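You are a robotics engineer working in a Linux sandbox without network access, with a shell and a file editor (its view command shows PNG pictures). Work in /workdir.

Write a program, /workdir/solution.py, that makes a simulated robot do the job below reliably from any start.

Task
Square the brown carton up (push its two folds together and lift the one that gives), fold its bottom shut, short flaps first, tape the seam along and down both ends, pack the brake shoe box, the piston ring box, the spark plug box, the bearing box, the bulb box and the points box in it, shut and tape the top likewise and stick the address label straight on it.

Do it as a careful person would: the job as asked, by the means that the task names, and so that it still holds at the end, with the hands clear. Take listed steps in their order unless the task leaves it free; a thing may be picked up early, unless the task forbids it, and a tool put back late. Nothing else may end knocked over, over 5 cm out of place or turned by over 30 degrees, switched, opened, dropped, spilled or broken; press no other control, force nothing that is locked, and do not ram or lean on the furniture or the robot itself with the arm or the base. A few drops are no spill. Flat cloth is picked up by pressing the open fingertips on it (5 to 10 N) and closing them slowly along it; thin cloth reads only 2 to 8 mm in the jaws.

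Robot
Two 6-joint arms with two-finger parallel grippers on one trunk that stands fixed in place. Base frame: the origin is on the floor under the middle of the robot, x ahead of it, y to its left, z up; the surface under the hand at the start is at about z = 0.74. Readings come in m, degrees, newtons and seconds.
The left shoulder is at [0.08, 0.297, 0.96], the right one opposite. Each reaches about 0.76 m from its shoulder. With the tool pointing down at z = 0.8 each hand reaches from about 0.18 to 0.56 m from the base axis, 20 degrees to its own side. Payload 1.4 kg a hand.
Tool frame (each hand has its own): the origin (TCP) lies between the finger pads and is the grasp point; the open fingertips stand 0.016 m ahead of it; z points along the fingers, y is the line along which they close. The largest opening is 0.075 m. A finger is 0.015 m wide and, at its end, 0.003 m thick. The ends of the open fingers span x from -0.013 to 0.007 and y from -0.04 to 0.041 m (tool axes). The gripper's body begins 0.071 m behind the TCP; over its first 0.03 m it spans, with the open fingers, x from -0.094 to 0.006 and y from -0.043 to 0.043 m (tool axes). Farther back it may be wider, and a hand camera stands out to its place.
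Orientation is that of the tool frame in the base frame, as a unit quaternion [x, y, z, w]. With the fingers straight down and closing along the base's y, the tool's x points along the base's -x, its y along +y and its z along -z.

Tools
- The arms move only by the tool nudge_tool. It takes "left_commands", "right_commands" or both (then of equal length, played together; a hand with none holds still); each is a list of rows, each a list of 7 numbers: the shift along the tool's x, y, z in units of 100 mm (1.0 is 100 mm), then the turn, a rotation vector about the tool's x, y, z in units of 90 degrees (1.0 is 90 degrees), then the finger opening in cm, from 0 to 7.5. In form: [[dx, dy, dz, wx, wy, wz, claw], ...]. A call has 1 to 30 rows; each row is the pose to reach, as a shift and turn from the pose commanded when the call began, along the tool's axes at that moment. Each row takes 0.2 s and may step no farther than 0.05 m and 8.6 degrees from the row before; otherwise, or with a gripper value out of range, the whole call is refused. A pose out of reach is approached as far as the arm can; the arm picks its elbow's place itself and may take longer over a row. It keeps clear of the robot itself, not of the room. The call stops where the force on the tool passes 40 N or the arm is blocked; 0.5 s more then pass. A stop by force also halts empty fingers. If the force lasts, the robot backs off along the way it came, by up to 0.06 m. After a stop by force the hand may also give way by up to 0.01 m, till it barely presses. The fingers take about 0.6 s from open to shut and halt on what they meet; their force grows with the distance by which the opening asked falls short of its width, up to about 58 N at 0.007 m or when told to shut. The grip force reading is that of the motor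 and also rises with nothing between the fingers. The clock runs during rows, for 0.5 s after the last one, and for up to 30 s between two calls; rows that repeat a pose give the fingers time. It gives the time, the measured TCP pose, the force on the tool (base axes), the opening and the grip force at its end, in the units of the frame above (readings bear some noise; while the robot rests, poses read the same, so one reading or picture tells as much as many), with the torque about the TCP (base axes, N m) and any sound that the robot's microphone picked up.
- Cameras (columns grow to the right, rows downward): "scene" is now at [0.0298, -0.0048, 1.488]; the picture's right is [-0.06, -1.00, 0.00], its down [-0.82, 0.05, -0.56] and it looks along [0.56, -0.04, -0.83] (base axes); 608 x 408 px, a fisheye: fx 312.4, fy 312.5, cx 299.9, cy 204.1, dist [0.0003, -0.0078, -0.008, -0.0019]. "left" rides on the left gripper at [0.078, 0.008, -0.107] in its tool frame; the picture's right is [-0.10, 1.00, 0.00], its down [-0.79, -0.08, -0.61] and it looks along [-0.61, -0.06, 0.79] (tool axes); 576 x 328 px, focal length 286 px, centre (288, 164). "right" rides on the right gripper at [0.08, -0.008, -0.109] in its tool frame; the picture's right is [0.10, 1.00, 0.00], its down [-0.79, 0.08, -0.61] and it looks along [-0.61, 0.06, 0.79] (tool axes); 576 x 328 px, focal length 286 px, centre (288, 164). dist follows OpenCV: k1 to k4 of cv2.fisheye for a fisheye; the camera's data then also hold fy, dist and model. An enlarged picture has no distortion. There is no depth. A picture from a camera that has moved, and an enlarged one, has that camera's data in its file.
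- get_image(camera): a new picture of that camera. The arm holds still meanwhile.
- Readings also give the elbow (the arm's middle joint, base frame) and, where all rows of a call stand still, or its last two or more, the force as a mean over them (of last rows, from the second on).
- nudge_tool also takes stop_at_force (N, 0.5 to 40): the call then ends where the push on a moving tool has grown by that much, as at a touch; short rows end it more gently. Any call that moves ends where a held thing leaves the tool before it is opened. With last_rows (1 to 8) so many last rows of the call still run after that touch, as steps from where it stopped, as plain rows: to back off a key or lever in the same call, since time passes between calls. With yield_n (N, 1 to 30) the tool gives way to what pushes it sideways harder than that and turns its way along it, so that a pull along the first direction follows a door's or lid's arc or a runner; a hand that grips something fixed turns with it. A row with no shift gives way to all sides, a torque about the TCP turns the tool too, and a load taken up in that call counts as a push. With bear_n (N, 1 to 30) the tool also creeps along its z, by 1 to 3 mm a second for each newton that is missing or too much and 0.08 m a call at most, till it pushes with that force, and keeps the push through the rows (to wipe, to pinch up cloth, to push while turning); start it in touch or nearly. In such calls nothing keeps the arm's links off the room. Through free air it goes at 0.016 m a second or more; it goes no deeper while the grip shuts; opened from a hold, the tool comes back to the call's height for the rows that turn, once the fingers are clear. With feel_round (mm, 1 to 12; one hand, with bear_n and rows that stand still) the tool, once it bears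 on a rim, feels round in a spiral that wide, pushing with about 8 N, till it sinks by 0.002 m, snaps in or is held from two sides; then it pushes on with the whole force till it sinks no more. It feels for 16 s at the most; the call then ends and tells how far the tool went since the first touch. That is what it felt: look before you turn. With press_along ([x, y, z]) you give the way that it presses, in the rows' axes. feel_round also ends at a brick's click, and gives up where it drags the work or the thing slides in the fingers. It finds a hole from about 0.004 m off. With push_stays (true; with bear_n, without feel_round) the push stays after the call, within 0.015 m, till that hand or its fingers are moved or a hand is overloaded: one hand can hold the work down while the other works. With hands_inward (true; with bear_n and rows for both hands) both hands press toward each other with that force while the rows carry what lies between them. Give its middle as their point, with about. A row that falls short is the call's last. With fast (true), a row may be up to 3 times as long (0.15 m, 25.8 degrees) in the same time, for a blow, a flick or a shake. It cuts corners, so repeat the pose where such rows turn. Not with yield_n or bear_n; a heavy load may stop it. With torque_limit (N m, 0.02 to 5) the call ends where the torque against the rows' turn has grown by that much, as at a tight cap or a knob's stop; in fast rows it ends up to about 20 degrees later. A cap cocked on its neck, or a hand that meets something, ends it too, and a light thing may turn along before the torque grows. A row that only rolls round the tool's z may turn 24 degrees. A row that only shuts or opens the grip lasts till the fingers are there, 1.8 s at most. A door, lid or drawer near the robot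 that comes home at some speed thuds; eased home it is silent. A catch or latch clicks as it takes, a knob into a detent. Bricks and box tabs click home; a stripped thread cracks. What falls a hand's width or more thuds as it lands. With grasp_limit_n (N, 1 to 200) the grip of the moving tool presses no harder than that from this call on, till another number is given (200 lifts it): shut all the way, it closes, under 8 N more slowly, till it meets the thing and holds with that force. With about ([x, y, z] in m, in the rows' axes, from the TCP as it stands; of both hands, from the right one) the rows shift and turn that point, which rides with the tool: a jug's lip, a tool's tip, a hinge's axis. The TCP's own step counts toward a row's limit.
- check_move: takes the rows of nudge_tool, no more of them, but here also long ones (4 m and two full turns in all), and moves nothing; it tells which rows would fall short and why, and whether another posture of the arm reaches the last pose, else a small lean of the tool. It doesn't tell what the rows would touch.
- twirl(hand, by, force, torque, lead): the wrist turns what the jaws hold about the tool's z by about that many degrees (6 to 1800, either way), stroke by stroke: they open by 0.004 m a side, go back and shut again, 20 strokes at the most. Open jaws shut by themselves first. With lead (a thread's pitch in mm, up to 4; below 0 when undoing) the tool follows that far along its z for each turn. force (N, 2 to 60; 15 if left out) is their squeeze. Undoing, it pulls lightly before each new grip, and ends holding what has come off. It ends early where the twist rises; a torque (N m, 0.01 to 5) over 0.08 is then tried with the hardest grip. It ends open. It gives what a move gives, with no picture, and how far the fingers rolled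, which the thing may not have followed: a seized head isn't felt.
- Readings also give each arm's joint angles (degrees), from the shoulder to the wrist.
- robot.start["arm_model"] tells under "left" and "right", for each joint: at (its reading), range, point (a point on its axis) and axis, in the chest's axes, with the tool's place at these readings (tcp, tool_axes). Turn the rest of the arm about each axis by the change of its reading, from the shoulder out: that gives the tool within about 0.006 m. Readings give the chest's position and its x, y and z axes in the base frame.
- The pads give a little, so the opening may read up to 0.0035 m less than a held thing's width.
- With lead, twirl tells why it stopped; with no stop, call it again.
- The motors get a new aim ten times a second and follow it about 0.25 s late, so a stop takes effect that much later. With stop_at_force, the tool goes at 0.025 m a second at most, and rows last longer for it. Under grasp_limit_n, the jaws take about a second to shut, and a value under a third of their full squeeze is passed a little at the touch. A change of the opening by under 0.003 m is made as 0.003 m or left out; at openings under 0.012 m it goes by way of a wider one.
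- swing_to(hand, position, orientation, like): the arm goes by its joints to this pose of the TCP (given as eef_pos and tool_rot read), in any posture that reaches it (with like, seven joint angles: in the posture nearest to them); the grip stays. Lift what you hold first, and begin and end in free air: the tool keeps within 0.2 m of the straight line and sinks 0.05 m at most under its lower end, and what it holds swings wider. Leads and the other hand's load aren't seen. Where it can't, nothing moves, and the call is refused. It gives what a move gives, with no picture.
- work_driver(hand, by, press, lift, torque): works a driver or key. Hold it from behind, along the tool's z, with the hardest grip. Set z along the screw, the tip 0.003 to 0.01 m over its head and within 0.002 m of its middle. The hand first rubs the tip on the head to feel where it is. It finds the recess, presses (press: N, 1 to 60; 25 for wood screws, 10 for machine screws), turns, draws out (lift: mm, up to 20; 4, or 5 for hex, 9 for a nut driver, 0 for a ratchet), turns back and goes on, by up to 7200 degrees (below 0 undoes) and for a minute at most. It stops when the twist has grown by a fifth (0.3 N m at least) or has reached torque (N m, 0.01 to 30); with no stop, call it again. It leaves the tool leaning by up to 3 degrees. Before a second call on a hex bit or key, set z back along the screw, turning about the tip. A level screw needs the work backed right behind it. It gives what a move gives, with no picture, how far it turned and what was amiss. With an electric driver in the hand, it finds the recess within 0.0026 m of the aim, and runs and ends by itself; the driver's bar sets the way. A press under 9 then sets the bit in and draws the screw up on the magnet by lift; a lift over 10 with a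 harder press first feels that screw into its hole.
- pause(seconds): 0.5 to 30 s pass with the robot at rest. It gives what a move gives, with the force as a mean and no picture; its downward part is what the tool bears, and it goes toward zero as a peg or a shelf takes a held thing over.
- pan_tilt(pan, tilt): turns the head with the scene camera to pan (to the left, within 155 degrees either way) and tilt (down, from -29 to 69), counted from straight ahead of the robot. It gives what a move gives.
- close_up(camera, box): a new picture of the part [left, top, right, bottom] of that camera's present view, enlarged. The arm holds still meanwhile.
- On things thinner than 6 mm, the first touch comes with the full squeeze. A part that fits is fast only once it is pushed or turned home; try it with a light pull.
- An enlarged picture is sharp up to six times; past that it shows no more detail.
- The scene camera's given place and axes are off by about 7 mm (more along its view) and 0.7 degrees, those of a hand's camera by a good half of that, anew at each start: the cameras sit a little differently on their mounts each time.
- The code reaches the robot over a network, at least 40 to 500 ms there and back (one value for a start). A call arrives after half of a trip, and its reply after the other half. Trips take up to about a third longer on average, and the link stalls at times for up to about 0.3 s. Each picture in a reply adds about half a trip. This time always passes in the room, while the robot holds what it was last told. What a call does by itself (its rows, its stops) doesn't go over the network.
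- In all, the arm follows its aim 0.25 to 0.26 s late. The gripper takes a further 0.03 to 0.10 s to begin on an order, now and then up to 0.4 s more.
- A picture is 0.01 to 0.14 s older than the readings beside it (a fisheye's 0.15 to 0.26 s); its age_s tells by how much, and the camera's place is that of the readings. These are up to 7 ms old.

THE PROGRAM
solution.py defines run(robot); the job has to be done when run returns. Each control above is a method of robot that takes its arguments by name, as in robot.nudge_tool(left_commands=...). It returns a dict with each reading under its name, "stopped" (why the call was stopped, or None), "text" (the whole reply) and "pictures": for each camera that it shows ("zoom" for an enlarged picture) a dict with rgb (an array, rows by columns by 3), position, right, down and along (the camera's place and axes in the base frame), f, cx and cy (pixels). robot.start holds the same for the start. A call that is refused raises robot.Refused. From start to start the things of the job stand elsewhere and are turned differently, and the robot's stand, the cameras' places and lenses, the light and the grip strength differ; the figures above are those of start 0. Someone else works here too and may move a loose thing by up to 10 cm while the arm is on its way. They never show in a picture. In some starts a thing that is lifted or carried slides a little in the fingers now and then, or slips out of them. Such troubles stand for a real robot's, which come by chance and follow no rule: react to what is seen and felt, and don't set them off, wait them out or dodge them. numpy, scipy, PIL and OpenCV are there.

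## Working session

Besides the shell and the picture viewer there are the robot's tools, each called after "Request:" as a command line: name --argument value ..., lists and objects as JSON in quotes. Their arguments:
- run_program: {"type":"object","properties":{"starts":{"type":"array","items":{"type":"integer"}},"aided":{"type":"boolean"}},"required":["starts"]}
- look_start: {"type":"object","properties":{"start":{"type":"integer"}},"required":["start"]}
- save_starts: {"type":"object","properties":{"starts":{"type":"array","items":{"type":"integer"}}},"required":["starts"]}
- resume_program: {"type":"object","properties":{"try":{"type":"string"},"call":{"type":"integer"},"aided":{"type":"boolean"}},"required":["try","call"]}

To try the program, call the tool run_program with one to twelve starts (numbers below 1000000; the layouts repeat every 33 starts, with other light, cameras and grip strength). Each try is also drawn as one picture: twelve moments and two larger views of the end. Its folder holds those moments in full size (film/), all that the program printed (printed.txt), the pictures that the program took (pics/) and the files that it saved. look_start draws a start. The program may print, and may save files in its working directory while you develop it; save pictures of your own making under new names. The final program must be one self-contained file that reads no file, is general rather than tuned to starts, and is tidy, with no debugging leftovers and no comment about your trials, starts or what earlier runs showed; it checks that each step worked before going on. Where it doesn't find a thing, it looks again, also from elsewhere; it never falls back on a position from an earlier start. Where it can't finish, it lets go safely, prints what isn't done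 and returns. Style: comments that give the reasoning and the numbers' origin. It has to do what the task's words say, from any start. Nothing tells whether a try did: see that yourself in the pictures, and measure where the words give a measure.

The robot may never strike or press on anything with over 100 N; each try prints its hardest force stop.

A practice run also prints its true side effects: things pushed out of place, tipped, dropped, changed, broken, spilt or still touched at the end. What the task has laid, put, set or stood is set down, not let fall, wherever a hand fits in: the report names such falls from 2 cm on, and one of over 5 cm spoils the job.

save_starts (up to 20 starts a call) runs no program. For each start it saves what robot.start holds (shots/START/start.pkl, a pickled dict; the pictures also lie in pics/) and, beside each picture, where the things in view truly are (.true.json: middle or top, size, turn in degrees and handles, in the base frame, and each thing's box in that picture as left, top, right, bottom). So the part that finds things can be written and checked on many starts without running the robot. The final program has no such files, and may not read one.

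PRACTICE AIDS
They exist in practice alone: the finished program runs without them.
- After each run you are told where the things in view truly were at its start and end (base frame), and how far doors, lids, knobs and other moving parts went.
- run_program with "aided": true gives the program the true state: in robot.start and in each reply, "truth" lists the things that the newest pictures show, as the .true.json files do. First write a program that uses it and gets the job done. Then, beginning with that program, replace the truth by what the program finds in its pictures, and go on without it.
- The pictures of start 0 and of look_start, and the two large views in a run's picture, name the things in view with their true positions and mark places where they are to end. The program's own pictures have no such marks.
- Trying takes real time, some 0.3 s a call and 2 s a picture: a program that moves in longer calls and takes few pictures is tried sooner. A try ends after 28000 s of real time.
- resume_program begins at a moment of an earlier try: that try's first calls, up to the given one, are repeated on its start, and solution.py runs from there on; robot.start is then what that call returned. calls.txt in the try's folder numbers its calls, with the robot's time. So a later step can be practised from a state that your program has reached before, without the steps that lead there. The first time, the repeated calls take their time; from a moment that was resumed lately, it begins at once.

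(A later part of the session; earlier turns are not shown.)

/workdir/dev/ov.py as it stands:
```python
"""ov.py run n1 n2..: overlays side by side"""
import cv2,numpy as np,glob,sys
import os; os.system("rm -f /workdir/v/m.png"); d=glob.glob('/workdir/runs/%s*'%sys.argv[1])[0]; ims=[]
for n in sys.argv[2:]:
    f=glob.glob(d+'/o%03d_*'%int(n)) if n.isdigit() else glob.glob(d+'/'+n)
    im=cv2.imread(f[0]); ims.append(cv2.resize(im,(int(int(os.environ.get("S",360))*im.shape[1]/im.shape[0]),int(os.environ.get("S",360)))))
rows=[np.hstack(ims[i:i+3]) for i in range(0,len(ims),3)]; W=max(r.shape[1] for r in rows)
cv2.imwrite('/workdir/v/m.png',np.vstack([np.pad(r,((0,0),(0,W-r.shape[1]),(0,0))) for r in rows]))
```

```bash
cd /workdir; dev/m 143_start163 890 935 | cut -c1-260
```

```text
891 carton Carton [.429 .03 59.25 .188 86.25 90. 87.5 78.75] 
892 ===== 13 sticking on the label real 1502
893 carton Carton [.429 .03 59. 0. 90. 90. 90. 90.] 
894 label None
894 > take_label
895 label (array([.663, -.407, .815]), 7)
896 carton Carton [.429 .03 59. 0. 90. 90. 90. 90.] 
896 > slide_stroke
898 l [.527 .096 .809] e[1 0 1] r [.332 -.035 .809] e[1 0 1] 
899 carton Carton [.43 .03 59. .375 90. 90. 90. 90.] 
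900 l [.522 .012 .806] e[-1 0 -2] F2 r [.333 .047 .808] e[-2 -1 0] F2 
901 l [.548 .018 .808] e[-3 -4 0] r [.309 .038 .802] e[1 0 -6] 
903 carton Carton [.428 .026 20.5 .562 90. 90. 90. 90.] 
903 > slide_stroke
905 l [.426 .176 .809] e[0 0 1] r [.432 -.126 .808] e[2 -1 0] 
906 l [.426 .175 .808] e[0 -1 0] r [.43 -.124 .806] e[-1 0 -2] 
907 l [.425 .175 .808] e[0 -1 0] r [.429 -.124 .806] e[-1 0 -2] 
908 l [.426 .176 .807] e[0 0 -1] r [.43 -.124 .806] e[-1 0 -2] 
909 carton Carton [.429 .025 20.5 .938 90. 90. 90. 90.] 
910 l [.508 .125 .806] e[-5 0 -2] F2 r [.347 -.061 .808] e[0 5 0] F2 
911 l [.522 .152 .808] e[0 -2 0] r [.338 -.093 .805] e[1 1 -3] 
913 carton Carton [.466 .01 -4.75 .562 90. 90. 90. 90.] 
913 > slide_stroke
915 l [.53 .148 .808] e[2 1 0] r [.406 -.128 .809] e[1 -1 1] 
916 l [.527 .146 .806] e[0 -1 -2] r [.405 -.128 .808] e[1 0 0] 
917 l [.527 .146 .805] e[-1 -1 -3] r [.405 -.128 .808] e[0 0 0] 
918 l [.526 .146 .806] e[-1 0 -2] r [.405 -.128 .808] e[0 0 0] 
919 carton Carton [.466 .01 -5. .188 90. 90. 90. 90.] 
920 l [.509 .123 .808] e[-4 -3 0] F2 r [.345 -.061 .806] e[-2 4 -2] F2 
921 l [.521 .152 .81] e[-2 -2 2] r [.336 -.093 .804] e[-1 1 -4] 
923 carton Carton [.477 .009 -12.75 0. 90. 90. 90. 90.] 
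923 > slide_stroke
925 l [.56 .136 .811] e[3 0 3] r [.397 -.119 .809] e[0 -1 1] 
926 l [.558 .135 .807] e[1 0 -1] r [.397 -.118 .809] e[0 1 1] 
927 carton Carton [.477 .008 -12.75 -.375 90. 90. 90. 90.] 
928 l [.51 .12 .798] e[-3 -5 -10] F2 r [.344 -.062 .805] e[-2 4 -3] F2 
929 l [.521 .153 .811] e[-2 -1 3] r [.337 -.094 .803] e[0 0 -5] 
931 carton Carton [.484 .005 -17.5 0. 90. 90. 90. 90.] 
931 > slide_stroke
933 l [.53 .14 .811] e[3 1 3] r [.443 -.13 .809] e[1 0 1] 
934 l [.526 .139 .806] e[0 0 -2] r [.442 -.131 .808] e[0 0 0] 
935 l [.526 .139 .806] e[-1 0 -2] r [.441 -.131 .808] e[0 0 0] 
```

```bash
cd /workdir; grep -a "=====\|PRINT\|heard\|OFFSET" runs/143_start164/log.txt | grep -av "rip" | tail -40 | cut -c1-220
```

```text
  0    0.0 ===== 0 looking over the table real 0
 79  114.7 ===== 1 making room real 124
 90  131.4 OFFSET l spa [-3.  1.] y0 q0.96 [24. 37. 93. 47. 89. -1.]
114  167.7 OFFSET l bea [6. 0.] y0 q0.96 [ 18.  63.  44.  69.  90. -21.]
141  209.8 OFFSET l pis [5. 3.] y-2 q0.54 [ 24.  67.  51.   8.  62. -22.]
168  251.0 OFFSET l bra [15.  3.] y-1 q0.98 [ -4.  65.  37.  68.  81. -63.]
199  294.5 OFFSET l poi [-99.  52.] y-60 q0.00 [  4.  75.  36.  11.  67. -16.]
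205  308.2 PRINT the points box is not in the hand; trying again
224  319.1 ===== 2 squaring the carton real 324
259  405.5 ===== 3 standing it on its top real 399
279  446.4 ===== 4 folding the short bottom flaps real 438
303  484.0 ===== 5 folding the long bottom flaps real 471
347  584.4 ===== 6 taping the bottom real 553
455  774.9    !  heard: snap
469  805.3 ===== 7 laying the carton down real 803
499  877.7 ===== 8 standing it upright real 862
515  909.8 ===== 9 packing the boxes real 890
531  927.5 OFFSET l bul [-3. -6.] y-1 q0.93 [  2.  11. 128.  29.  96.  46.]
559  967.3 OFFSET l spa [-2. -3.] y-2 q0.95 [-15.  15. 127.  13.  90.  -0.]
584 1006.7 OFFSET l bra [-1. -3.] y-1 q0.96 [-13.  46.  73.  45.  90.   2.]
608 1041.9 PRINT the points box is out of reach; trying again
618 1049.3 PRINT the points box is out of reach; trying again
628 1056.6 PRINT the points box is out of reach; trying again
632 1063.9 ===== 9 packing the boxes real 1029
638 1063.9 PRINT the points box is out of reach; trying again
648 1071.2 PRINT the points box is out of reach; trying again
658 1078.5 PRINT the points box is out of reach; trying again
662 1085.9 ===== 9 packing the boxes real 1053
668 1085.9 PRINT the points box is out of reach; trying again
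678 1093.2 PRINT the points box is out of reach; trying again
688 1100.5 PRINT the points box is out of reach; trying again
692 1107.8 ===== 9 packing the boxes real 1078
698 1107.8 PRINT the points box is out of reach; trying again
708 1115.1 PRINT the points box is out of reach; trying again
718 1122.4 PRINT the points box is out of reach; trying again
722 1129.8 ===== 9 packing the boxes real 1102
728 1129.8 PRINT the points box is out of reach; trying again
738 1137.1 PRINT the points box is out of reach; trying again
748 1144.5 PRINT Stopped: the points box is out of reach. Not done: packing the boxes, folding the short top flaps, folding the long top flaps, taping the top, sticking on the label, putting the tape gun back
```

```bash
cd /workdir; dev/m 143_start163 935 975 | grep -a "carton\|F2\|label" | cut -c1-200; dev/m 143_start164 180 226 | cut -c1-200; cat src/g_boxes.py
```

```text
937 carton Carton [.484 .005 -17.75 -.375 90. 90. 90. 90.] 
941 carton Carton [.485 .007 -19.25 -.188 90. 90. 90. 90.] 
947 carton Carton [.484 .007 -19.25 0. 90. 90. 90. 90.] 
951 carton Carton [.485 .007 -19.75 -.188 90. 90. 90. 90.] 
957 carton Carton [.484 .006 -19.5 -.188 90. 90. 90. 90.] 
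961 carton Carton [.485 .006 -19.75 -.188 90. 90. 90. 90.] 
967 carton Carton [.484 .006 -19.75 -.188 90. 90. 90. 90.] 
970 PRINT the carton does not go to its place; trying again
974 ===== 13 sticking on the label real 1664
975 carton Carton [.484 .006 -20. -.188 90. 90. 90. 90.] 
180 l [.543 .403 .775] e[1 -2 4] o51.0 
181 l [.541 .404 .77] e[-2 -2 -1] o51.0 
182 l [.539 .405 .768] e[-3 -1 -3] o51.0 
183 l [.541 .405 .77] e[-1 0 -1] o51.0 
184 l [.543 .406 .75] e[0 0 1] o51.0 
185 l [.544 .406 .746] e[1 0 1] o51.0 
186 l [.547 .407 .746] e[4 1 1] 
187 l [.543 .407 .816] e[0 1 -8] 
189 brake shoe box (array([.554, .409, .758]), 15)
190 bulb box (array([.367, .29 , .759]), 44)
191 spark plug box (array([.425, .396, .753]), 15)
192 points box (array([.77 , .187, .752]), 78)
193 bearing box (array([.465, .338, .751]), 91)
194 piston ring box (array([.351, .437, .749]), -36)
194 > shift_box points box
195 points box (array([.77 , .187, .752]), 78)
195 > carry_box points box
195 > take_box points box
197 points box (array([.77 , .187, .752]), 78)
198 l [.774 .192 .813] e[4 5 13] 
199 OFFSET l poi [-99. 52.] y-60 q.00 [4. 75. 36. 11. 67. -16.]
200 l [.773 .192 .804] e[2 5 9] 
201 l [.771 .188 .796] e[0 1 1] 
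202 l [.769 .187 .752] e[-1 0 -3] 
203 l [.772 .187 .756] e[1 0 1] 
204 l [.772 .187 .756] e[1 0 1] 
205 l [.772 .187 .756] e[1 0 1] 
205 PRINT the points box is not in the hand; trying again
206 l [.773 .188 .757] e[1 1 2] r [.493 -.301 1.137] e[0 0 0] 
207 l [.755 .193 .777] e[-2 -3 -10] 
208 l [.741 .202 .807] e[-2 -2 -11] 
212 brake shoe box (array([.554, .409, .758]), 15)
213 bulb box (array([.367, .29 , .759]), 44)
214 spark plug box (array([.425, .396, .753]), 15)
215 points box (array([.774, .163, .752]), 93)
216 bearing box (array([.465, .338, .751]), 91)
217 piston ring box (array([.351, .437, .749]), -36)
217 > shift_box points box
218 points box (array([.774, .163, .752]), 93)
218 > carry_box points box
218 > carry_box points box
218 > turn_box points box
219 brake shoe box (array([.554, .409, .758]), 15)
220 bulb box (array([.367, .29 , .759]), 44)
221 spark plug box (array([.425, .396, .753]), 15)
222 points box (array([.774, .163, .752]), 93)
223 bearing box (array([.465, .338, .751]), 91)
224 piston ring box (array([.351, .437, .749]), -36)
224 ===== 2 squaring the carton real 324
225 carton Tube [.424 -.073 0.5 0.] 
225 > drag_flat
# ------------------------------------------------------------------------------------------ boxes

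@dataclass
class Berth:
    """A box's place in the carton and how it is held for it.

    The hand fits into the carton only upright and in its near half, and its camera stops it 4 cm
    above the floor. So a box is taken by its near end with the fingers tilted forwards: with the
    hand upright again, its far end reaches down to the floor.
    """

    along: float  # where along the carton
    lean: float  # of the hand towards the nearer end wall, to keep its body off it
    floor: float  # the height of what it is put on, above the carton's floor
    tilt: float  # of the fingers when they take it
    height: float  # of the fingertips above its underside
    inset: float  # of the fingertips from its near end
    grip: float = 20  # N: enough to hold it by that end; the boxes bear about 40


# The low boxes go to the ends and the stack to the middle, which leaves the short flaps room to be
# bent in past level.
BERTHS = {
    "spark plug box": Berth(-0.077, -18, 0, 20, 0.013, 0.022),
    "points box": Berth(0.075, 18, 0, 30, 0.013, 0.016),
    "brake shoe box": Berth(-0.032, 0, 0, 10, 0.019, 0.026, grip=28),
    "bulb box": Berth(0.026, 0, 0, 10, 0.021, 0.02),
    "bearing box": Berth(0, 0, 0.038, 0, 0.009, 0.02),
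    "piston ring box": Berth(0, 0, 0.06, 0, 0.007, 0.02),
}


@dataclass
class Grasp:
    """A way to take a box across its y, or with arrays for fields, many ways."""

    box: Block
    tilt: float  # of the fingers, towards the box's x
    inset: float
    height: float
    lean: float = 0.0  # the jaws may be out of level and askew; shutting, they bring the box round
    skew: float = 0.0

    @property
    def jaws(self):
        return min(WIDE, 2 * self.box.half[1] + 0.024)

    @property
    def draw(self):
        """A short hold may not bear the box, so it is first drawn this much nearer."""
        return 0.017 * (self.inset < 0.015)

    def pose(self):
        box = self.box
        inset, height = np.array(self.inset)[..., None], np.array(self.height)[..., None]
        return (box.centre + (inset - box.half[0]) * box.axes[..., 0] + (height - box.half[2]) * Z,
                box.axes @ rot(Z, self.skew) @ rot(X, self.lean) @ rot(Y, -self.tilt) @ DOWN)

    def ease(self, bench, arm, things):
        tips, axes = self.pose()
        ease = bench.ease_from_above(arm, tips, axes, things, self.jaws)
        # Tilted for reach, the hand is least sure of its place: its camera keeps 2 cm off boxes.
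        camera = np.c_[tips + axes @ CAMERA, 0 * ease + 0.035]
        for item in bench.items.values():
            if any(item is thing for thing in things):
                ease[(self.tilt > 35) & (item.gap(camera) < 0)] = 0
        return ease

    def carried_to(self, place):
        """The hold that this grasp ends in, with the box at another place."""
        return replace(self, box=place, inset=self.inset + self.draw, lean=0, skew=0)

    def pick(self, index):
        return replace(self, **{key: value[index] for key, value in vars(self).items()
                                if isinstance(value, np.ndarray)})


def facings(box):
    """The box with its x along each way from which the jaws can span it."""
    turns = [Block(box.centre, box.axes @ rot(Z, 90 * k), box.half[[k % 2, 1 - k % 2, 2]])
             for k in range(4)]
    return [turn for turn in turns if 2 * turn.half[1] < WIDE - 0.015]


def packing_grasp(bench, name, box, things):
    """The left hand's grasp for putting a box in its berth, or None if it lies awkwardly."""
    berth, found = BERTHS[name], [(0.6, None)]
    tilts = np.arange(-5.0, min(berth.tilt + 21, 31), 5)
    for facing in facings(box):
        if facing.half[0] >= facing.half[1] and facing.axes[0, 0] > -0.3:
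            grasps = Grasp(facing, tilts, berth.inset, berth.height)
            ease = grasps.ease(bench, bench.left, things)
            merit = np.minimum(ease, 1.1) - 0.01 * abs(tilts - berth.tilt) * (ease > 0.9)
            found.append((merit.max(), grasps.pick(merit.argmax())))
    return max(found, key=lambda f: f[0])[1]


def carrying_grasps(bench, box, things):
    """The plainest grasp for each arm, facing and tilt, the best first."""
    found = []
    for arm, facing in product(bench.arms, facings(box)):
        half = facing.half
        # Tilted beyond 50 degrees for reach, the hand has to stay high, or its camera would touch.
        tilt, depth = np.c_[grid(range(-10, 51, 4), half[2:]),
                            grid(range(52, 59, 2), {half[2], 0.009, 0.0065})]
        k, inset, lean, skew = grid(range(len(tilt)), (0.009, 0.014, 0.022, min(half[0], 0.04)),
                                    (-16, -7, 0, 7, 16), (-20, -10, 0, 10, 20))
        tilt, depth = tilt[k.astype(int)], depth[k.astype(int)]
        grasps = Grasp(facing, tilt, inset, 0, lean, skew)
        rise = grasps.jaws / 2 * abs(sin(lean))
        grasps.height = np.maximum(0.005 + 0.007 * abs(sin(tilt)) + rise, 2 * half[2] - depth)
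        # How far below the box's top, and beyond its near end, the worse placed finger is.
        depth = 2 * half[2] - grasps.height - rise
        overlap = inset - half[1] * abs(sin(skew) / cos(skew))
        ease = grasps.ease(bench, arm, things)
        usable = (ease > 0.3) & (depth > 0.006) & (overlap > 0.008)
        merit = (np.minimum(ease, 1.2) - 0.006 * abs(tilt) - 0.02 * abs(lean) - 0.02 * abs(skew)
                 + np.minimum(overlap / half[0], 0.7) + np.minimum(depth / 0.01, 1)
                 - 0.2 * (half[0] < half[1]))
        for low in range(-10, 59, 12):
            if (group := np.flatnonzero(usable & (tilt >= low) & (tilt < low + 12))).size:
                best = group[merit[group].argmax()]
                found.append((merit[best], arm, grasps.pick(best)))
    return sorted(found, key=lambda f: -f[0])


def take_box(bench, arm, name, grasp):
    rig, box, force = bench.rig, grasp.box, BERTHS[name].grip
    offset = bench.descend(arm, name, Goal(*grasp.pose(), grasp.jaws))
    box = replace(box, centre=box.centre + offset)
    if grasp.draw:
        rig.grip([arm], force)
        goal, start, along = arm.aim, arm.tip, box.axes[:, 0]
        rig.move({arm: goal.moved(-grasp.draw * along)}, step=0.005, hold=1)
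        box = replace(box, centre=box.centre + along * ((arm.tip - start) @ along))
        rig.release([arm], grasp.jaws)
        rig.move({arm: replace(goal, jaws=None)}, step=0.005, hold=1)
    axes = (rot(Y, -grasp.tilt) @ DOWN).T
    centre = axes @ ((box.centre - arm.tip) @ box.axes * (1, 0, 1))  # the jaws centre it
    bench.lift(arm, Load(name, Block(centre, axes, box.half), box, 2 * box.half[1]), force)


def free_places(bench, box, things, spacing):
    """A stack of places at which a box and the fingers beside it keep a spacing from all else."""
    edge, cell = bench.eyes.edge, 0.005
    xs, ys = np.arange(edge - 0.1, 0.85, cell), np.arange(-0.25, 0.8, cell)
    cells = grid(xs, ys, [TABLE + 0.004], [0]).T.reshape(len(xs), len(ys), 4)
    room = np.min([thing.gap(cells) for thing in things] + [cells[..., 0] - edge + spacing], 0)
    x, y, yaw = grid(np.arange(edge + 0.04, 0.68, 0.015), np.arange(-0.1, 0.64, 0.015),
                     range(-105, 106, 15))
    centres, axes = np.c_[x, y, x * 0 + TABLE + box.half[2]], rot(Z, yaw)
    lattice = grid(np.linspace(-1, 1, 7), np.linspace(-1, 1, 5), [0])
    footprint = lattice * (box.half + 0.014 * Y)[:, None]
    covered = (centres[..., None] + axes @ footprint)[:, :2] - vec(xs[0], ys[0])[:, None]
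    free = room[tuple(np.rint(covered / cell).astype(int).swapaxes(0, 1))].min(1) > spacing
    return Block(centres[free], axes[free], box.half)


def awkwardness(bench, place, zone):
    """How bad a place, or each of a stack, is for a box that the left hand is to pack: in metres
    from the best one, which is straight ahead of the left arm with the box pointing at it."""
    askew = bearing(place.axes[..., 0]) - bearing(place.centre - bench.left.base)
    length, width = place.half[:2]
    askew = wrap(askew + 90 * (length < width), 90 if length == width else 180)
    return (norm(place.centre[..., :2] - (0.42, 0.38)) + 0.001 * abs(askew)
            + 0.5 * intrudes(place, zone))


def intrudes(place, zone):
    points = grid(np.linspace(-1, 1, 5), (-1, 0, 1), [0]).T * place.half
    points = place.centre[..., None, :] + points @ np.swapaxes(place.axes, -1, -2)
    spheres = np.concatenate([points, 0 * points[..., :1]], -1)
    return np.any([part.gap(spheres).min(-1) < 0 for part in zone], 0)


def carry_box(bench, name, zone, spacing):
    """Carry a box out of the zone to where it can be taken for packing, or else part of the way.
    False if no arm can make it lie better than it does."""
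    box = bench.items[name]
    things = bench.things(box)
    later = bench.things(box, bench.carton) + packing_place(bench).blocks()

    def cost(place):
        packable = packing_grasp(bench, name, place, later)
        return awkwardness(bench, place, zone) + 0.3 * (not packable)

    bar, plan = cost(box) - 0.04, None
    grasps = carrying_grasps(bench, box, things)
    for merit, arm, grasp in grasps[:8]:
        handicap = 0.3 * (grasps[0][0] - merit)
        places = free_places(bench, grasp.box, things, spacing)
        rough = awkwardness(bench, places, zone) + handicap
        reached = slack(arm.inverse(*grasp.carried_to(places).pose())) > 8
        reached &= (norm(places.centre - box.centre) > 0.02) | (
            abs(wrap(bearing(places.axes[..., 0]) - yaw_of(grasp.box))) > 14)  # worth the while
        order = [k for k in np.argsort(rough) if reached[k] and rough[k] < bar][:900]
        places = Block(places.centre[order], places.axes[order], places.half)
        ease = grasp.carried_to(places).ease(bench, arm, things)
        for k in np.flatnonzero(ease > min(0.7, grasp.height / 0.02))[:40]:
            place = Block(places.centre[k], places.axes[k], places.half)
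            if rough[order[k]] < bar and (full := cost(place) + handicap) < bar:
                bar, plan = full, (arm, grasp, place)
    if plan:
        arm, grasp, place = plan
        take_box(bench, arm, name, grasp)
        bench.put_down(arm, place)
        if place.half[0] < place.half[1]:
            bench.items[name] = lying(place.centre, yaw_of(place) + 90, box.half)
    return bool(plan)


def turn_box(bench, name):
    """Push one end of a far box that lies crosswise, so that its other end swings towards the arm.
    Pushed at an end, a bar turns about the point 0.21 of its length past its middle."""
    box = bench.items[name]
    things, half = bench.things(box), box.half
    tilt, roll = grid(range(10, 71, 5), range(-90, 91, 30))
    found = [(0.5, None, None, None)]
    for arm in bench.arms:
        out = bearing(box.centre - arm.base)
        askew = wrap(out - yaw_of(box), 180)
        if abs(askew) < 30 or half[0] < 0.03 or norm((box.centre - arm.base)[:2]) < 0.48:
            continue
        sense, pivot = np.sign(askew), box.centre - 0.42 * half[0] * heading(out - askew)
        yaws = out - np.linspace(askew, 15 * sense, 6)
        stages = [lying(pivot + 0.42 * half[0] * heading(yaw), yaw, half) for yaw in yaws]
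        touch = vec(half[0] - 0.01, -sense * half[1], 0.013 - half[2])
        tips = [stage.centre + stage.axes @ (touch - sense * gap * Y) for stage, gap in
                zip(stages[:1] + stages + stages[-1:], (0.02, *[0.002] * 6, 0.015))]
        axes = tilted(out, tilt, roll)
        ease = np.minimum(bench.ease_from_above(arm, tips[0], axes, things + [box], 0),
                          bench.ease_from_above(arm, tips[-2], axes, things, 0))
        merit = np.minimum(ease, 1.2) - 0.003 * tilt - 0.001 * abs(roll)
        if min(part.gap(stages[-1].points()).min() for part in bench.fixtures) > 0:
            path = [Goal(tip, axes[merit.argmax()], 0) for tip in tips]
            found.append((merit.max(), arm, path, stages[-1]))
    _, arm, path, place = max(found, key=lambda f: f[0])
    if arm:
        bench.descend(arm, name, path[0])
        bench.rig.move({arm: path[1:]}, step=0.006)
        bench.items[name] = place
        bench.rig.move({arm: path[-1].moved(0.07 * Z)})
    return bool(arm)


def shift_box(bench, name, zone, depth=2):
    """Make one move towards a better place for a box; False if there is none. If the hands can't
    get at it, first move one of those that lie before it."""
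    box = bench.see(name)
    if (any(carry_box(bench, name, zone, spacing) for spacing in (0.019, 0.01))
            or turn_box(bench, name)):
        bench.rest()
        return True
    out = bearing(box.centre - bench.left.base)
    lane = lying(box.centre - 0.07 * heading(out), out, vec(0.15, 0.085, 0.05))
    others = sorted((other for other in bench.boxes()
                     if depth and other != name and intrudes(bench.items[other], [lane])),
                    key=lambda other: norm(bench.items[other].centre - lane.centre))
    return any(shift_box(bench, other, zone + [lane], depth - 1) for other in others)


def packing_place(bench):
    """Where the carton stands for packing: near and a little to the left, for the left hand."""
    centre = vec(max(0.39, bench.eyes.edge + 0.075), max(0.08, bench.spot[1]), 0)
    return Carton(centre, 0, inverted=False)


def squaring_place(bench):
    """Where the flat carton is squared: the right hand needs room between it and the gun."""
    return Tube(vec(bench.spot[0] + 0.025, max(0.02, beside_gun(bench) + 0.34), 0), 0, 0)


def make_room(bench):
    """Clear the boxes from where the carton will be squared and turned, and from behind there."""
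    x, y = squaring_place(bench).centre[:2]
    left = packing_place(bench).centre[1] + 0.11
    zone = [lying((0.5, left - 0.4), 0, vec(0.4, 0.4, 0.05)),
            lying((x - 0.01, max(y + 0.19, left + 0.04) - 0.4), 0, vec(0.16, 0.4, 0.05)),
            lying((x + 0.045, y + 0.15), 0, vec(0.06, 0.1, 0.05))]  # the left hand lies low here
    # Boxes are put down 5 mm clear of the zone, so that one put a little short may stay.
    wider = [replace(part, half=part.half + 0.005) for part in zone]
    moves = dict.fromkeys(BOXES, 3)  # at worst the carton will push a box aside

    def clear_next(bench):
        bench.see_boxes()
        if amiss := [name for name in BOXES if moves[name] and intrudes(bench.items[name], zone)]:
            name = min(amiss, key=lambda name: norm(bench.items[name].centre - bench.left.base))
            moves[name] = moves[name] - 1 if shift_box(bench, name, wider) else 0
        return amiss

    while bench.attempt(clear_next, tries=3):
        pass


def pack_box(bench, name, grasp):
    rig, arm, berth, carton = bench.rig, bench.left, BERTHS[name], bench.carton
    take_box(bench, arm, name, grasp)
    held = arm.load.thing
    axes = carton.axes @ rot(X, berth.lean) @ rot(Y, 3) @ DOWN
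    # The box ends 10 mm from the near wall, and the hand's body as far from the far one.
    hangs = -(held.corners() @ axes[2]).min()
    height = max(TABLE + 2 * CARD + berth.floor + hangs, 0.785 + 0.0003 * abs(berth.lean))
    inside = Goal(carton.at(-0.038, berth.along, 0) * FLAT + height * Z, axes)
    clear = carton.top + FLAP + 0.015 + hangs

    def at(z):
        return inside.moved(axes[:, 2] * (z - height) / axes[2, 2])

    bench.approach({arm: at(clear)})
    bench.check_hold(arm)
    for z in np.linspace(clear, height, 4)[1:]:
        rig.move({arm: at(z)}, step=0.012, turn=4, hold=1)
        arm.correct([X, Y] if z < height + 0.01 else np.eye(3))
    if arm.tip[2] > height + 0.018 and name not in bench.balked:  # it has slewed in the fingers
        bench.balked.append(name)
        rig.move({arm: at(clear + 0.03)}, step=0.012, turn=4)
        raise Trouble(f"the {name} does not go down into the carton")
    bench.let_go(arm, arm.load.width + 0.007)
    rig.move({arm: at(clear)}, step=0.015)
    bench.rest(arm)


def pack_next(bench):
    """Pack a box that lies handy, or else make one lie so. The stack comes last."""
    slide(bench, packing_place(bench))
    bench.see_boxes()
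    lowest = min(BERTHS[name].floor for name in bench.boxes())
    names = sorted((name for name in bench.boxes() if BERTHS[name].floor == lowest),
                   key=lambda name: norm(bench.items[name].centre - bench.left.base))

    def grasp(name):
        return packing_grasp(bench, name, bench.items[name], bench.things(bench.items[name]))

    name = next(filter(grasp, names), names[0])
    carton = bench.carton.blocks()[0]  # the carton hides what lies close behind it
    zone = [Block(carton.centre + 0.08 * X, carton.axes, carton.half + (0.1, 0.045, 0))]
    try:
        bench.see(name)
    except Trouble as trouble:
        print(f"{trouble}; moving the carton aside")
    else:
        if grasp(name):
            return pack_box(bench, name, grasp(name))
        if any(shift_box(bench, other, zone) for other in names):
            return
        if not carrying_grasps(bench, bench.items[name], bench.fixtures):
            raise Trouble(f"the {name} is out of reach")
    # The box may be hidden by the carton, or lie too close to it for the hand.
    slide(bench, replace(bench.carton, centre=bench.spot - 0.02 * Y, yaw=-70))
    if not shift_box(bench, name, zone):
        raise Trouble(f"the {name} can't be got at")


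def pack(bench):
    for _ in range(4 * len(BOXES)):
        if not bench.boxes():
            return
        bench.attempt(pack_next, tries=3)
    raise Trouble("the boxes don't come to hand")
```

```bash
cd /workdir; ls runs/143_start163 | grep "^o9[0-4]" | tr '\n' ' '; ls runs/143_start164 | grep "^o\(19\|20\)" | tr '\n' ' '
```

```text
o903_carton.jpg o909_carton.jpg o913_carton.jpg o919_carton.jpg o923_carton.jpg o927_carton.jpg o931_carton.jpg o937_carton.jpg o941_carton.jpg o947_carton.jpg o199_hand.jpg 
```

```bash
cd /workdir; dev/m 143_start163 931 952 | cut -c1-200; S=400 python dev/ov.py 143_start163 903 913 923 937 941 947; grep -n "^LONG\|^SHORT\|LONG, \|^WALL\|FLAP =" src/*.py | head
```

```text
931 carton Carton [.484 .005 -17.5 0. 90. 90. 90. 90.] 
931 > slide_stroke
933 l [.53 .14 .811] e[3 1 3] r [.443 -.13 .809] e[1 0 1] 
934 l [.526 .139 .806] e[0 0 -2] r [.442 -.131 .808] e[0 0 0] 
935 l [.526 .139 .806] e[-1 0 -2] r [.441 -.131 .808] e[0 0 0] 
936 l [.526 .139 .806] e[-1 0 -2] r [.441 -.131 .808] e[0 0 0] 
937 carton Carton [.484 .005 -17.75 -.375 90. 90. 90. 90.] 
938 l [.462 .136 .801] e[-4 -5 -7] F8 r [.387 -.082 .797] e[-7 -1 -11] F8 
939 l [.472 .165 .811] e[-3 -5 3] r [.387 -.108 .81] e[3 2 2] 
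941 carton Carton [.485 .007 -19.25 -.188 90. 90. 90. 90.] 
941 > slide_stroke
943 l [.535 .141 .81] e[4 0 2] r [.44 -.127 .809] e[1 0 1] 
944 l [.53 .141 .803] e[-2 0 -5] r [.439 -.127 .808] e[1 0 0] 
945 l [.529 .141 .804] e[-3 0 -4] r [.438 -.126 .808] e[-1 0 0] 
946 l [.531 .141 .807] e[-1 0 -1] r [.438 -.126 .808] e[0 0 0] 
947 carton Carton [.484 .007 -19.25 0. 90. 90. 90. 90.] 
948 l [.463 .136 .806] e[-3 -5 -2] F8 r [.386 -.082 .797] e[-8 -1 -11] F8 
949 l [.474 .165 .814] e[-2 -4 6] r [.387 -.108 .81] e[3 2 2] 
951 carton Carton [.485 .007 -19.75 -.188 90. 90. 90. 90.] 
951 > slide_stroke
src/d_things.py:5:LONG, SHORT, WALL, FLAP = 0.1115, 0.0765, 0.101, 0.075
src/d_things.py:50:        return [self.centre + vec(*((x, y + shift, z) for x in ends for y in (-LONG, LONG)
src/d_things.py:98:        blocks = [Block(self.at(0, 0, -height), self.axes, vec(SHORT, LONG, height))]
src/h_carton.py:249:        return Goal(carton.at(0, side * LONG, FLAP - 0.027 + above), axes, jaws)
src/h_carton.py:322:        sides = [Block(start.at(0, side * LONG, TABLE + SHORT), start.axes, half)
src/h_carton.py:412:SHORT_FLAPS_YAW, LONG_FLAPS_YAW = 10, 66
```

View /workdir/v/m.png

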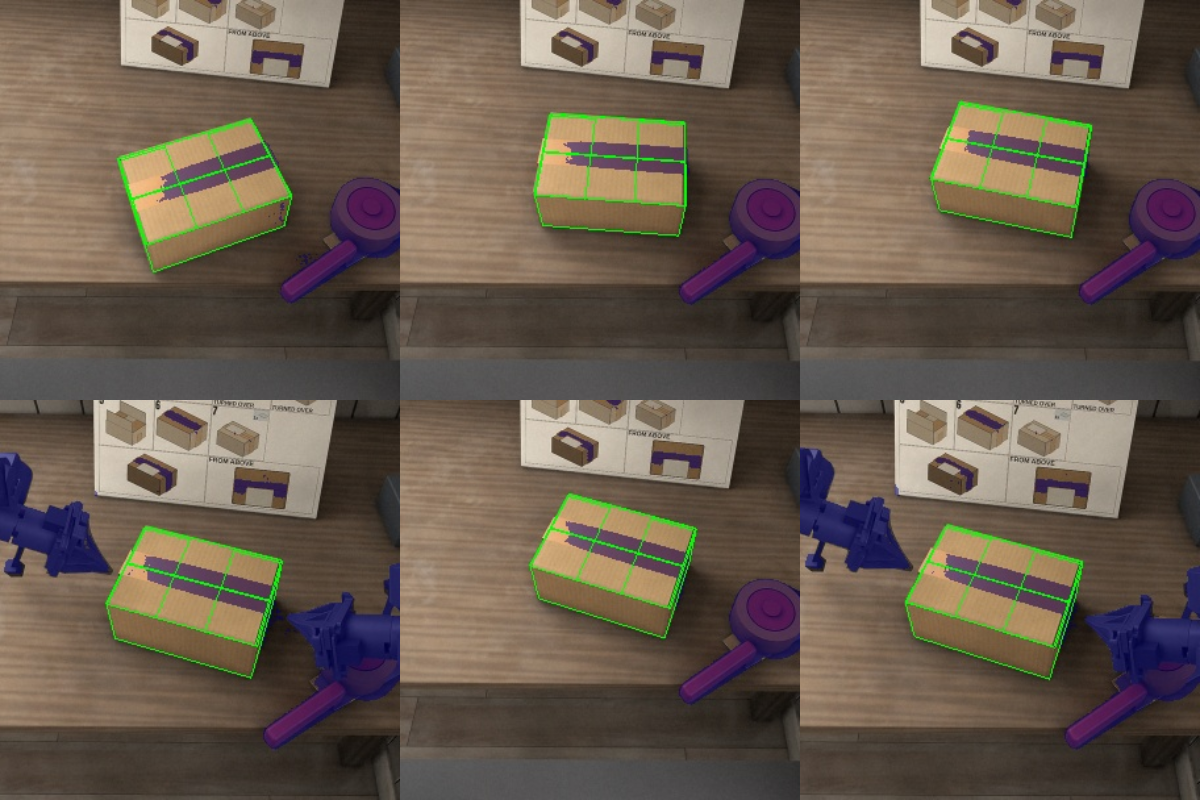

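```bash
cd /workdir; cat dev/rep.py; ls runs/143_start163 | grep -v "^o" | tr '\n' ' '; cat dev/s_.py | head -30; grep -n "slide(" src/*.py
```

```text
"""replay of recorded vision calls"""
exec(open('/workdir/dev/base.py').read())
def thaw(o):
    if isinstance(o, tuple) and o[0] == '@': return globals()[o[1]](**thaw(o[2]))
    if isinstance(o, dict): return {k: thaw(v) for k, v in o.items()}
    if isinstance(o, list): return [thaw(v) for v in o]
    return o
def records(run):
    d=glob.glob(f'/workdir/runs/{run}*')[0]; f=open(d+'/eyes.pkl','rb'); out=[]
    while True:
        try: r=pickle.load(f)
        except EOFError: return out
        r['dir']=d; r['state']=thaw(r['state']); r['args']=thaw(r['args']); r['result']=thaw(r['result']); out.append(r)
@lru_cache
def sums(d): return {int(cv2.imread(f).sum()):f for f in glob.glob(d+'/pics/*zoom*.png')}
def pic(r,n): return loadpic(sums(r['dir'])[n] if n>1e5 else sorted(glob.glob(r['dir']+'/pics/*zoom*.png'))[-1])
def viewof(r,k=-1,shrink=2):
    n,h=r['views'][k]; e=r['state']['eyes']; v=View(pic(r,n),e['mount'],e['cast'],shrink); v.hidden=np.unpackbits(h)[:v.hidden.size].reshape(v.shape)>0; return v
def bench_of(r):
    class Rb:
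        class Refused(Exception): pass
        start=dict(text='',**{h+k:v for h,y in(('left',.25),('right',-.25)) for k,v in (('_eef_pos',vec(.3,y,.95)),('_tool_rot',[0,1,0,0]),('_opening',.075))})
    b=Bench(Rb); st=r['state']
    for k,o in dict(bench=b,eyes=b.eyes,left=b.left,right=b.right).items(): vars(o).update(st[k])
    return b
calls.txt ck00.pkl ck01.pkl ck02.pkl ck03.pkl ck04.pkl ck05.pkl ck06.pkl ck07.pkl ck08.pkl ck09.pkl ck10.pkl ck11.pkl ck12.pkl ck13.pkl eyes.pkl film film.png log.txt pics printed.txt solution.py exec(open('/workdir/dev/rep.py').read())
ims=[]
for r in records('140_start147'):
    if r['name']=='carton' and r['n'] in (654,810,818):
        b=bench_of(r); e=r['state']['eyes']; v=View(pic(r,r['views'][-1][0]),e['mount'],e['cast'],1); a=b.left
        v.hidden=np.zeros(v.shape,bool); parts=[]; c=v.project(b.carton.at(0,-.03,-.05)).astype(int)
        if a.load:
            h=a.load.thing; ax=a.chain(a.solve(a.aim.tip,a.aim.axes))[1]; parts=[a.aim.tip+h.corners()@ax.T]; c=v.project(a.aim.tip).astype(int)
        im=overlay(v,parts) if parts else v.picture['rgb'][...,::-1]
        ims.append(cv2.resize(im[max(0,c[1]-130):c[1]+70,c[0]-90:c[0]+90],(300,330)))
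cv2.imwrite('/workdir/v/m.png',np.hstack(ims))
src/g_boxes.py:325:    slide(bench, packing_place(bench))
src/g_boxes.py:349:    slide(bench, replace(bench.carton, centre=bench.spot - 0.02 * Y, yaw=-70))
src/h_carton.py:275:def slide(bench, target):
src/h_carton.py:387:            slide(bench, place)
src/h_carton.py:395:        slide(bench, replace(carton, centre=bench.spot + 0.02 * X, yaw=0))
src/h_carton.py:404:            slide(bench, place)
src/h_carton.py:423:    slide(bench, replace(bench.carton, centre=bench.spot, yaw=SHORT_FLAPS_YAW))
src/h_carton.py:515:    slide(bench, replace(bench.carton, centre=bench.spot, yaw=LONG_FLAPS_YAW))
src/i_tape.py:264:    slide(bench, replace(bench.carton, centre=spot, yaw=np.interp(spot[0], (0.41, 0.45), (63, 59))))
src/j_label.py:48:    slide(bench, replace(bench.carton, centre=np.maximum(bench.spot, 0.43 * X),
```

View /workdir/runs/143_start164/o199_hand.jpg

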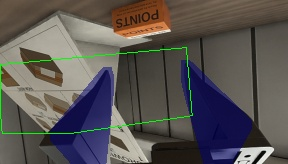

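```bash
cd /workdir; grep -n "def " src/e_eyes.py src/f_bench.py src/c_view.py | cut -c1-120; sed -n '/def box_offset/,/^    def [a-z]/p' src/e_eyes.py; sed -n '/def descend/,/def put_down/p' src/f_bench.py
```

```text
src/e_eyes.py:11:def long_way(points):
src/e_eyes.py:16:def top_agrees(view, carton):
src/e_eyes.py:28:def fingertip_shift(view, arm, likeness):
src/e_eyes.py:33:    def tip(p):
src/e_eyes.py:36:    def around(p):
src/e_eyes.py:51:    def __init__(self, rig):
src/e_eyes.py:58:    def turn(self, pan):
src/e_eyes.py:64:    def seek(self, what, find, *args):
src/e_eyes.py:74:    def view(self, point, size, shrink=2):
src/e_eyes.py:92:    def balance(self):
src/e_eyes.py:111:    def room(self):
src/e_eyes.py:138:    def exposure(self, arm, q):
src/e_eyes.py:144:    def fingertip(self, arm):
src/e_eyes.py:152:    def hand_view(self, arm):
src/e_eyes.py:161:    def calibrate_hand(self, arm):
src/e_eyes.py:173:    def carton(self, guesses, others=()):
src/e_eyes.py:191:            def fitted(guess, rank):
src/e_eyes.py:216:    def short_flaps_down(self, carton):
src/e_eyes.py:227:    def seam_taped(self, carton):
src/e_eyes.py:233:        def strip(image, across=(0.002, 0.007, 0.012)):
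src/e_eyes.py:240:    def fit_box(self, view, name, guess, in_sight=0.15, ways=(X, Y)):
src/e_eyes.py:243:        def posed(p):
src/e_eyes.py:263:    def box_in(self, view, name):
src/e_eyes.py:276:    def beside(self, others, point, size):
src/e_eyes.py:284:    def box(self, name, guess, others):
src/e_eyes.py:293:    def box_offset(self, arm, name, box):
src/e_eyes.py:314:    def boxes(self, names, others):
src/e_eyes.py:324:    def gun(self, near):
src/e_eyes.py:333:        def posed(p):
src/e_eyes.py:343:    def held_gun(self, arm, held):
src/e_eyes.py:347:        def posed(p):
src/e_eyes.py:351:        def band(p):
src/e_eyes.py:362:    def clutter(self, known):
src/e_eyes.py:376:    def label(self, near, height, size=0.3):
src/e_eyes.py:382:        def posed(p):
src/f_bench.py:12:    def __init__(self, robot):
src/f_bench.py:22:    def loose(self, *without):
src/f_bench.py:26:    def things(self, *without):
src/f_bench.py:29:    def boxes(self):
src/f_bench.py:32:    def go(self, goals):
src/f_bench.py:35:    def rest(self, *arms):
src/f_bench.py:38:    def ease(self, arm, tips, axes, things, opening):
src/f_bench.py:46:    def ease_from_above(self, arm, tips, axes, things, opening):
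src/f_bench.py:50:    def glance_at_carton(self, *guesses):
src/f_bench.py:54:    def see_carton(self, *guesses):
src/f_bench.py:58:    def glance(self, name):
src/f_bench.py:65:    def see(self, name):
src/f_bench.py:66:        def find():
src/f_bench.py:75:    def see_boxes(self):
src/f_bench.py:80:    def approach(self, goals):
src/f_bench.py:94:    def descend(self, arm, name, goal):
src/f_bench.py:126:    def lift(self, arm, load, force):
src/f_bench.py:138:    def lost(self, arm):
src/f_bench.py:145:    def check_hold(self, arm):
src/f_bench.py:150:    def let_go(self, arm, opening):
src/f_bench.py:158:    def put_down(self, arm, place, anyhow=False):
src/f_bench.py:179:    def back_off(self):
src/f_bench.py:209:    def attempt(self, action, *args, tries=5):
src/f_bench.py:224:def survey(bench):
src/f_bench.py:243:def beside_gun(bench):
src/f_bench.py:247:def touch_table(bench, arm, axes):
src/f_bench.py:271:def hold_out(bench, arm, near):
src/f_bench.py:289:def calibrate(bench):
src/f_bench.py:298:    def show(arm):
src/f_bench.py:323:    def misfit(x):
src/f_bench.py:344:def get_ready(bench):
src/c_view.py:21:    def __init__(self, picture, mount, cast, shrink=2):
src/c_view.py:36:    def remount(self, mount):
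src/c_view.py:42:    def project(self, points):
src/c_view.py:46:    def locate(self, pixels, height):
src/c_view.py:52:    def scale(self, points):
src/c_view.py:56:    def brush(self, point, size):
src/c_view.py:59:    def mask(self, *colours):
src/c_view.py:68:    def likeness_to_card(self):
src/c_view.py:78:    def table_light(self):
src/c_view.py:82:    def draw(self, parts):
src/c_view.py:90:    def cover(self, spheres, margin):
src/c_view.py:98:    def sample(self, image, points):
src/c_view.py:103:    def patches(self, mask, least, most=np.inf):
src/c_view.py:111:    def fit(self, weights, parts, start, scales, prior=0.0, finest=0.04):
src/c_view.py:121:        def score(p):
    def box_offset(self, arm, name, box):
        """How far from its reckoned place the hand above a box sees it; zero if it doesn't."""
        view = self.hand_view(arm)
        fingers = placed(hand_spheres(arm.opening, arm.side)[:FINGER_SPHERES], arm.tip, arm.axes)
        view.hidden = cv2.dilate(view.draw([fingers[::2, :3], fingers[1::2, :3]]),
                                 view.brush(arm.tip, 0.008)) > 0
        ways = frame(box.centre - view.position, arm.axes[:, 1]).T
        guesses = [replace(box, centre=box.centre + aside * ways[1]) for aside in (0, 0.02, -0.02)]
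        quality, seen = max((self.fit_box(view, name, guess, ways=ways) for guess in guesses),
                            key=lambda f: f[0])
        if quality < 0.6:
            return np.zeros(3)
        # The camera's place along its view is in doubt by 1 cm. Where it looks down steeply, the
        # hand's height is known better than that, and so shows the error.
        offset, sight = seen.centre - box.centre, unit(seen.centre - view.position)
        errors = self.range_errors[arm.name]
        if sight[2] > -0.6:
            return offset - sight * np.mean(errors)
        errors.append(offset[2] / sight[2])
        return offset - sight * errors[-1]

    def boxes(self, names, others):
    def descend(self, arm, name, goal):
        """Bring a hand down to the gun or a box, having made sure that it is still there. Far from
        the calibrated postures the hand may be 4 cm off, so for a box it goes by its own camera;
        gives how far that has moved the goal."""
        rig, before = self.rig, self.items[name]
        period = 360 if name == GUN else 90
        self.go({arm: goal.moved(0.07 * Z)})
        seen = self.glance(name)
        if not seen or shifted(before, seen, 0.009, 10, period):  # or else the hand hides it
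            self.rest(arm)
            if shifted(before, self.see(name), 0.004, 5, period):
                raise Trouble(f"the {name} has moved")
            self.go({arm: goal.moved(0.07 * Z)})
        rig.move({arm: goal.moved(0.045 * Z)}, step=0.015)
        offset = np.zeros(3) if name == GUN else self.eyes.box_offset(arm, name, before)
        if norm(offset) > 0.05:
            raise Trouble(f"the {name} has moved")
        # If the hand does not get down, a finger stands on the thing; so it tries to either side.
        for aside in (0, 0.007, -0.007, 0.013, -0.013):
            there = goal.moved(offset + aside * goal.axes[:, 1])
            rig.move({arm: there.moved(0.04 * Z)}, step=0.015)
            rig.settle(arm)
            for corrections_left in (2, 1, 0):
                rig.move({arm: there}, step=0.008, hold=1)
                if not corrections_left or arm.correct() < 0.002:
                    break
            if arm.tip[2] < there.tip[2] + 0.006:
                return offset
            arm.trim = np.zeros(3)
            rig.move({arm: there.moved(0.04 * Z)}, step=0.015)
        raise Trouble(f"the hand does not get down to the {name}")

    def lift(self, arm, load, force):
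        """Shut the jaws on a thing and lift it."""
        jaws = arm.aim.jaws
        self.rig.grip([arm], force)
        arm.load = load
        if not arm.holds():
            self.let_go(arm, jaws)
            raise Trouble(f"the {load.name} is not in the hand")
        del self.items[load.name]
        self.rig.move({arm: arm.aim.moved(0.075 * Z)}, step=0.012)
        self.check_hold(arm)

    def lost(self, arm):
        """Whether the gun or box has left the hand. The search for it starts where it lay."""
        if arm.load and arm.load.source and not arm.holds():
            self.items[arm.load.name], arm.load = arm.load.source, None
            return True
        return False

    def check_hold(self, arm):
        name = arm.load.name
        if self.lost(arm):
            raise Trouble(f"the {name} has slipped out of the hand")

    def let_go(self, arm, opening):
        # An arm that is held up, or a wrist that is bent, would spring ahead.
        if max(norm(arm.tip - arm.aim.tip), norm(arm.contact() - arm.contact(arm.aim))) > 0.015:
            arm.trim = np.zeros(3)
            self.rig.move({arm: Goal(arm.tip, arm.axes)}, hold=2)
        self.rig.release([arm], opening)
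        arm.load = None

    def put_down(self, arm, place, anyhow=False):
```

```bash
cd /workdir; for d in runs/*_start32 runs/*_start65 runs/*_start98 runs/*_start131; do [ -f $d/log.txt ] && echo $d && grep -a "OFFSET . poi\|PRINT" $d/log.txt | head -5 | cut -c1-150; done 2>/dev/null | tail -30; sed -n '/def fit_box/,/def box_in/p' src/e_eyes.py; sed -n '/def hand_view/,/def carton/p' src/e_eyes.py; sed -n '/    def fit/,$p' src/c_view.py; grep -ah "OFFSET" runs/1[34]*/log.txt | grep -a "q0\.[0-5]" | cut -c1-150
```

```text
runs/125_start65
584 1077.7 PRINT stopped in row 7 (left hand): the held thing left the tool; the commanded pose is now the measured one; trying again
864 1593.2 PRINT Done.
runs/131_start98
158  321.9 PRINT the points box is not in the hand; trying again
529 1161.0 PRINT the points box is out of reach; trying again
536 1169.4 PRINT the points box is out of reach; trying again
543 1177.8 PRINT the points box is out of reach; trying again
550 1186.3 PRINT the points box is out of reach; trying again
runs/135_start131
158  240.8 OFFSET l poi [ 15. -10.] y-14 q0.71 [ 8. 69. 48.  1. 87. -1.]
466  819.1 OFFSET l poi [5. 5.] y-1 q0.97 [-17.   6. 138.  17. 103.  43.]
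864 1536.5 PRINT Done.
    def fit_box(self, view, name, guess, in_sight=0.15, ways=(X, Y)):
        """A box fitted by turning a guess and shifting it these ways, and how well it stands out
        from the table around it; that counts only if such a share of it is in sight."""
        def posed(p):
            return Block(guess.centre + p[:-1] @ ways, guess.axes @ rot(Z, p[-1]), guess.half)

        colour = BOXES[name][0]
        foreign = view.mask("wood", "card", *(c for c in BRIGHT_COLOURS if c != colour))
        if colour in ("orange", "yellow"):  # glare on their tops gives them the carton's colour
            foreign &= ~(view.mask("card") & (view.light > view.table_light() + 0.1))
        foreign = cv2.morphologyEx(foreign.astype(np.uint8), cv2.MORPH_OPEN,
                                   view.brush(guess.centre, 0.004))  # print is not table
        weights = (1.0 - 2 * foreign) * ~view.hidden
        scales = vec(*[0.006] * len(ways), 10)
        box = posed(view.fit(weights, lambda p: posed(p).parts(), 0 * scales, scales, 1e-4)[0])
        outline = view.draw([box.corners()]) > 0
        around = view.draw([replace(box, half=box.half + 0.006).corners()]) > 0
        inside, around = outline & ~view.hidden, around & ~outline & ~view.hidden
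        if (inside.sum() <= in_sight * outline.sum() or not around.any()
                or view.mask(colour)[inside].mean() < 0.12):
            return 0, box
        return weights[inside].mean() - weights[around].clip(0).mean(), box

    def box_in(self, view, name):
    def hand_view(self, arm):
        """The picture of a hand's camera, which is placed by the calibrated pose of the hand."""
        reply = self.rig.read(self.rig.robot.get_image(camera=arm.name))
        view = View(reply["pictures"][arm.name], *self.hands[arm.name])
        tip, axes, _, _ = arm.chain(arm.joints, raw=True)
        turn = arm.axes @ axes.T
        view.position, view.axes = arm.tip + turn @ (view.position - tip), turn @ view.axes
        return view

    def calibrate_hand(self, arm):
        """A hand camera's colour cast and mounting error, from the shut fingers on bare table."""
        view, (mount, cast) = self.hand_view(arm), self.hands[arm.name]
        table = view.cover(np.r_[arm.tip, 0][None], 0.03)
        fingers = view.draw([arm.tip + FINGERS @ arm.axes.T]) > 0
        tone = view.light + view.chroma.sum(-1)  # the fingers are both darker and greyer
        level = (np.median(tone[table & ~fingers]) + np.median(tone[table & fingers])) / 2
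        if (shift := fingertip_shift(view, arm, (level - tone) / 0.1)) is not None:
            mount = mount - np.r_[shift, np.zeros(4)]
        cast = cast + np.median(view.chroma[table & ~fingers], 0) - WOOD_COLOUR
        self.hands[arm.name] = mount, cast

    def carton(self, guesses, others=()):
    def fit(self, weights, parts, start, scales, prior=0.0, finest=0.04):
        """Parameters for which the silhouette of parts(parameters) gathers the most weight.

        A pattern search that tries each parameter alone and in pairs, so as not to stall on a
        ridge. With prior, straying from the start costs that share of the area per scale squared.
        """
        weights = weights.astype(np.float32)
        start, scales = np.asarray(start, float), np.asarray(scales, float)
        cost = np.asarray(prior) * self.draw(parts(start)).sum()

        def score(p):
            canvas = self.draw(parts(p))
            gathered = cv2.mean(weights, canvas)[0] * cv2.countNonZero(canvas)
            return gathered - (cost * ((p - start) / scales)**2).sum()

        single = np.eye(len(start))
        pairs = [a + sign * b for i, a in enumerate(single[:3]) for b in single[i + 1:]
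                 for sign in (-1, 1)]
        best, value, size = start, score(start), 1.0
        while size > finest:
            before = value
            for direction, sign in product([*single, *pairs], (-1, 1)):
                while (tried := score(trial := best + sign * size * direction * scales)) > value:
                    best, value = trial, tried
            size *= 1 if value > before + 0.002 * abs(before) else 0.5
        return best, value


150  194.0 OFFSET l spa [9. 4.] y-3 q0.56 [ -6.  54.  83.  45. 139. 100.]
163  213.3 OFFSET l poi [-53.  -6.] y18 q0.00 [16. 80. 25. 41. 95. -7.]
174  229.9 OFFSET l bea [36.  3.] y-26 q0.55 [ -9.  63.  73. -12. 101.   8.]
138  176.5 OFFSET l spa [-1. 13.] y-4 q0.57 [ -6.  47.  83.  52. 140. 100.]
171  219.2 OFFSET l bea [30.  0.] y-32 q0.47 [ -9.  62.  74. -12. 100.   7.]
135  242.2 OFFSET l spa [111. -68.] y29 q0.00 [  3.  32. 140. -39.  86.  -5.]
 99  154.0 OFFSET l bra [-3. -9.] y-6 q0.59 [  5.  26. 149. -45. 107.  15.]
212  334.7 OFFSET l pis [-38. 103.] y22 q0.00 [ -1.  17. 168. -36.  45. -53.]
167  290.1 OFFSET l pis [-18.   9.] y9 q0.39 [22. 73. 38. 13. 98.  6.]
545 1009.0 OFFSET l bra [-25. -23.] y-11 q0.37 [ -8.  76.  37.  12. 113.  24.]
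768 1394.3 OFFSET r pis [-50. -22.] y45 q0.30 [26. 76. 35. 12. 93.  3.]
106  174.4 OFFSET l bea [-92. -38.] y37 q0.00 [ 41.  68.  45.  33. 133.  47.]
488  876.8 OFFSET l spa [-46. -24.] y9 q0.00 [-27.  22. 116.  17.  93.   5.]
618 1148.5 OFFSET r pis [-44. -21.] y-43 q0.31 [26. 75. 37. 11. 92.  2.]
284  424.9 OFFSET l pis [-19.   3.] y1 q0.34 [22. 74. 36. 14. 99.  7.]
797 1361.5 OFFSET l poi [4. 2.] y6 q0.26 [-10.  11. 136.  -0.  93.   4.]
169  229.3 OFFSET r pis [-1. -2.] y6 q0.49 [26. 76. 33. 15. 94.  3.]
601 1010.6 OFFSET l bra [-98. -61.] y10 q0.00 [-27.  58.  88. -31.  79.  55.]
115  166.8 OFFSET l bea [-81. -25.] y-52 q0.00 [ 41.  69.  44.  34. 132.  48.]
566  934.6 OFFSET l bra [-5. -5.] y-13 q0.55 [ -4.  70.  36.  40.  62. -35.]
655 1158.1 OFFSET l pis [42.  5.] y8 q0.00 [ 6. 70. 34. 51. 91.  1.]
153  215.2 OFFSET l poi [-54. -63.] y-77 q0.00 [-10.  44.  82.  59.  92. -12.]
606 1196.5 OFFSET l pis [-11.   0.] y-10 q0.46 [ -7.  69.  46.  21.  56. -31.]
141  209.8 OFFSET l pis [5. 3.] y-2 q0.54 [ 24.  67.  51.   8.  62. -22.]
199  294.5 OFFSET l poi [-99.  52.] y-60 q0.00 [  4.  75.  36.  11.  67. -16.]
```

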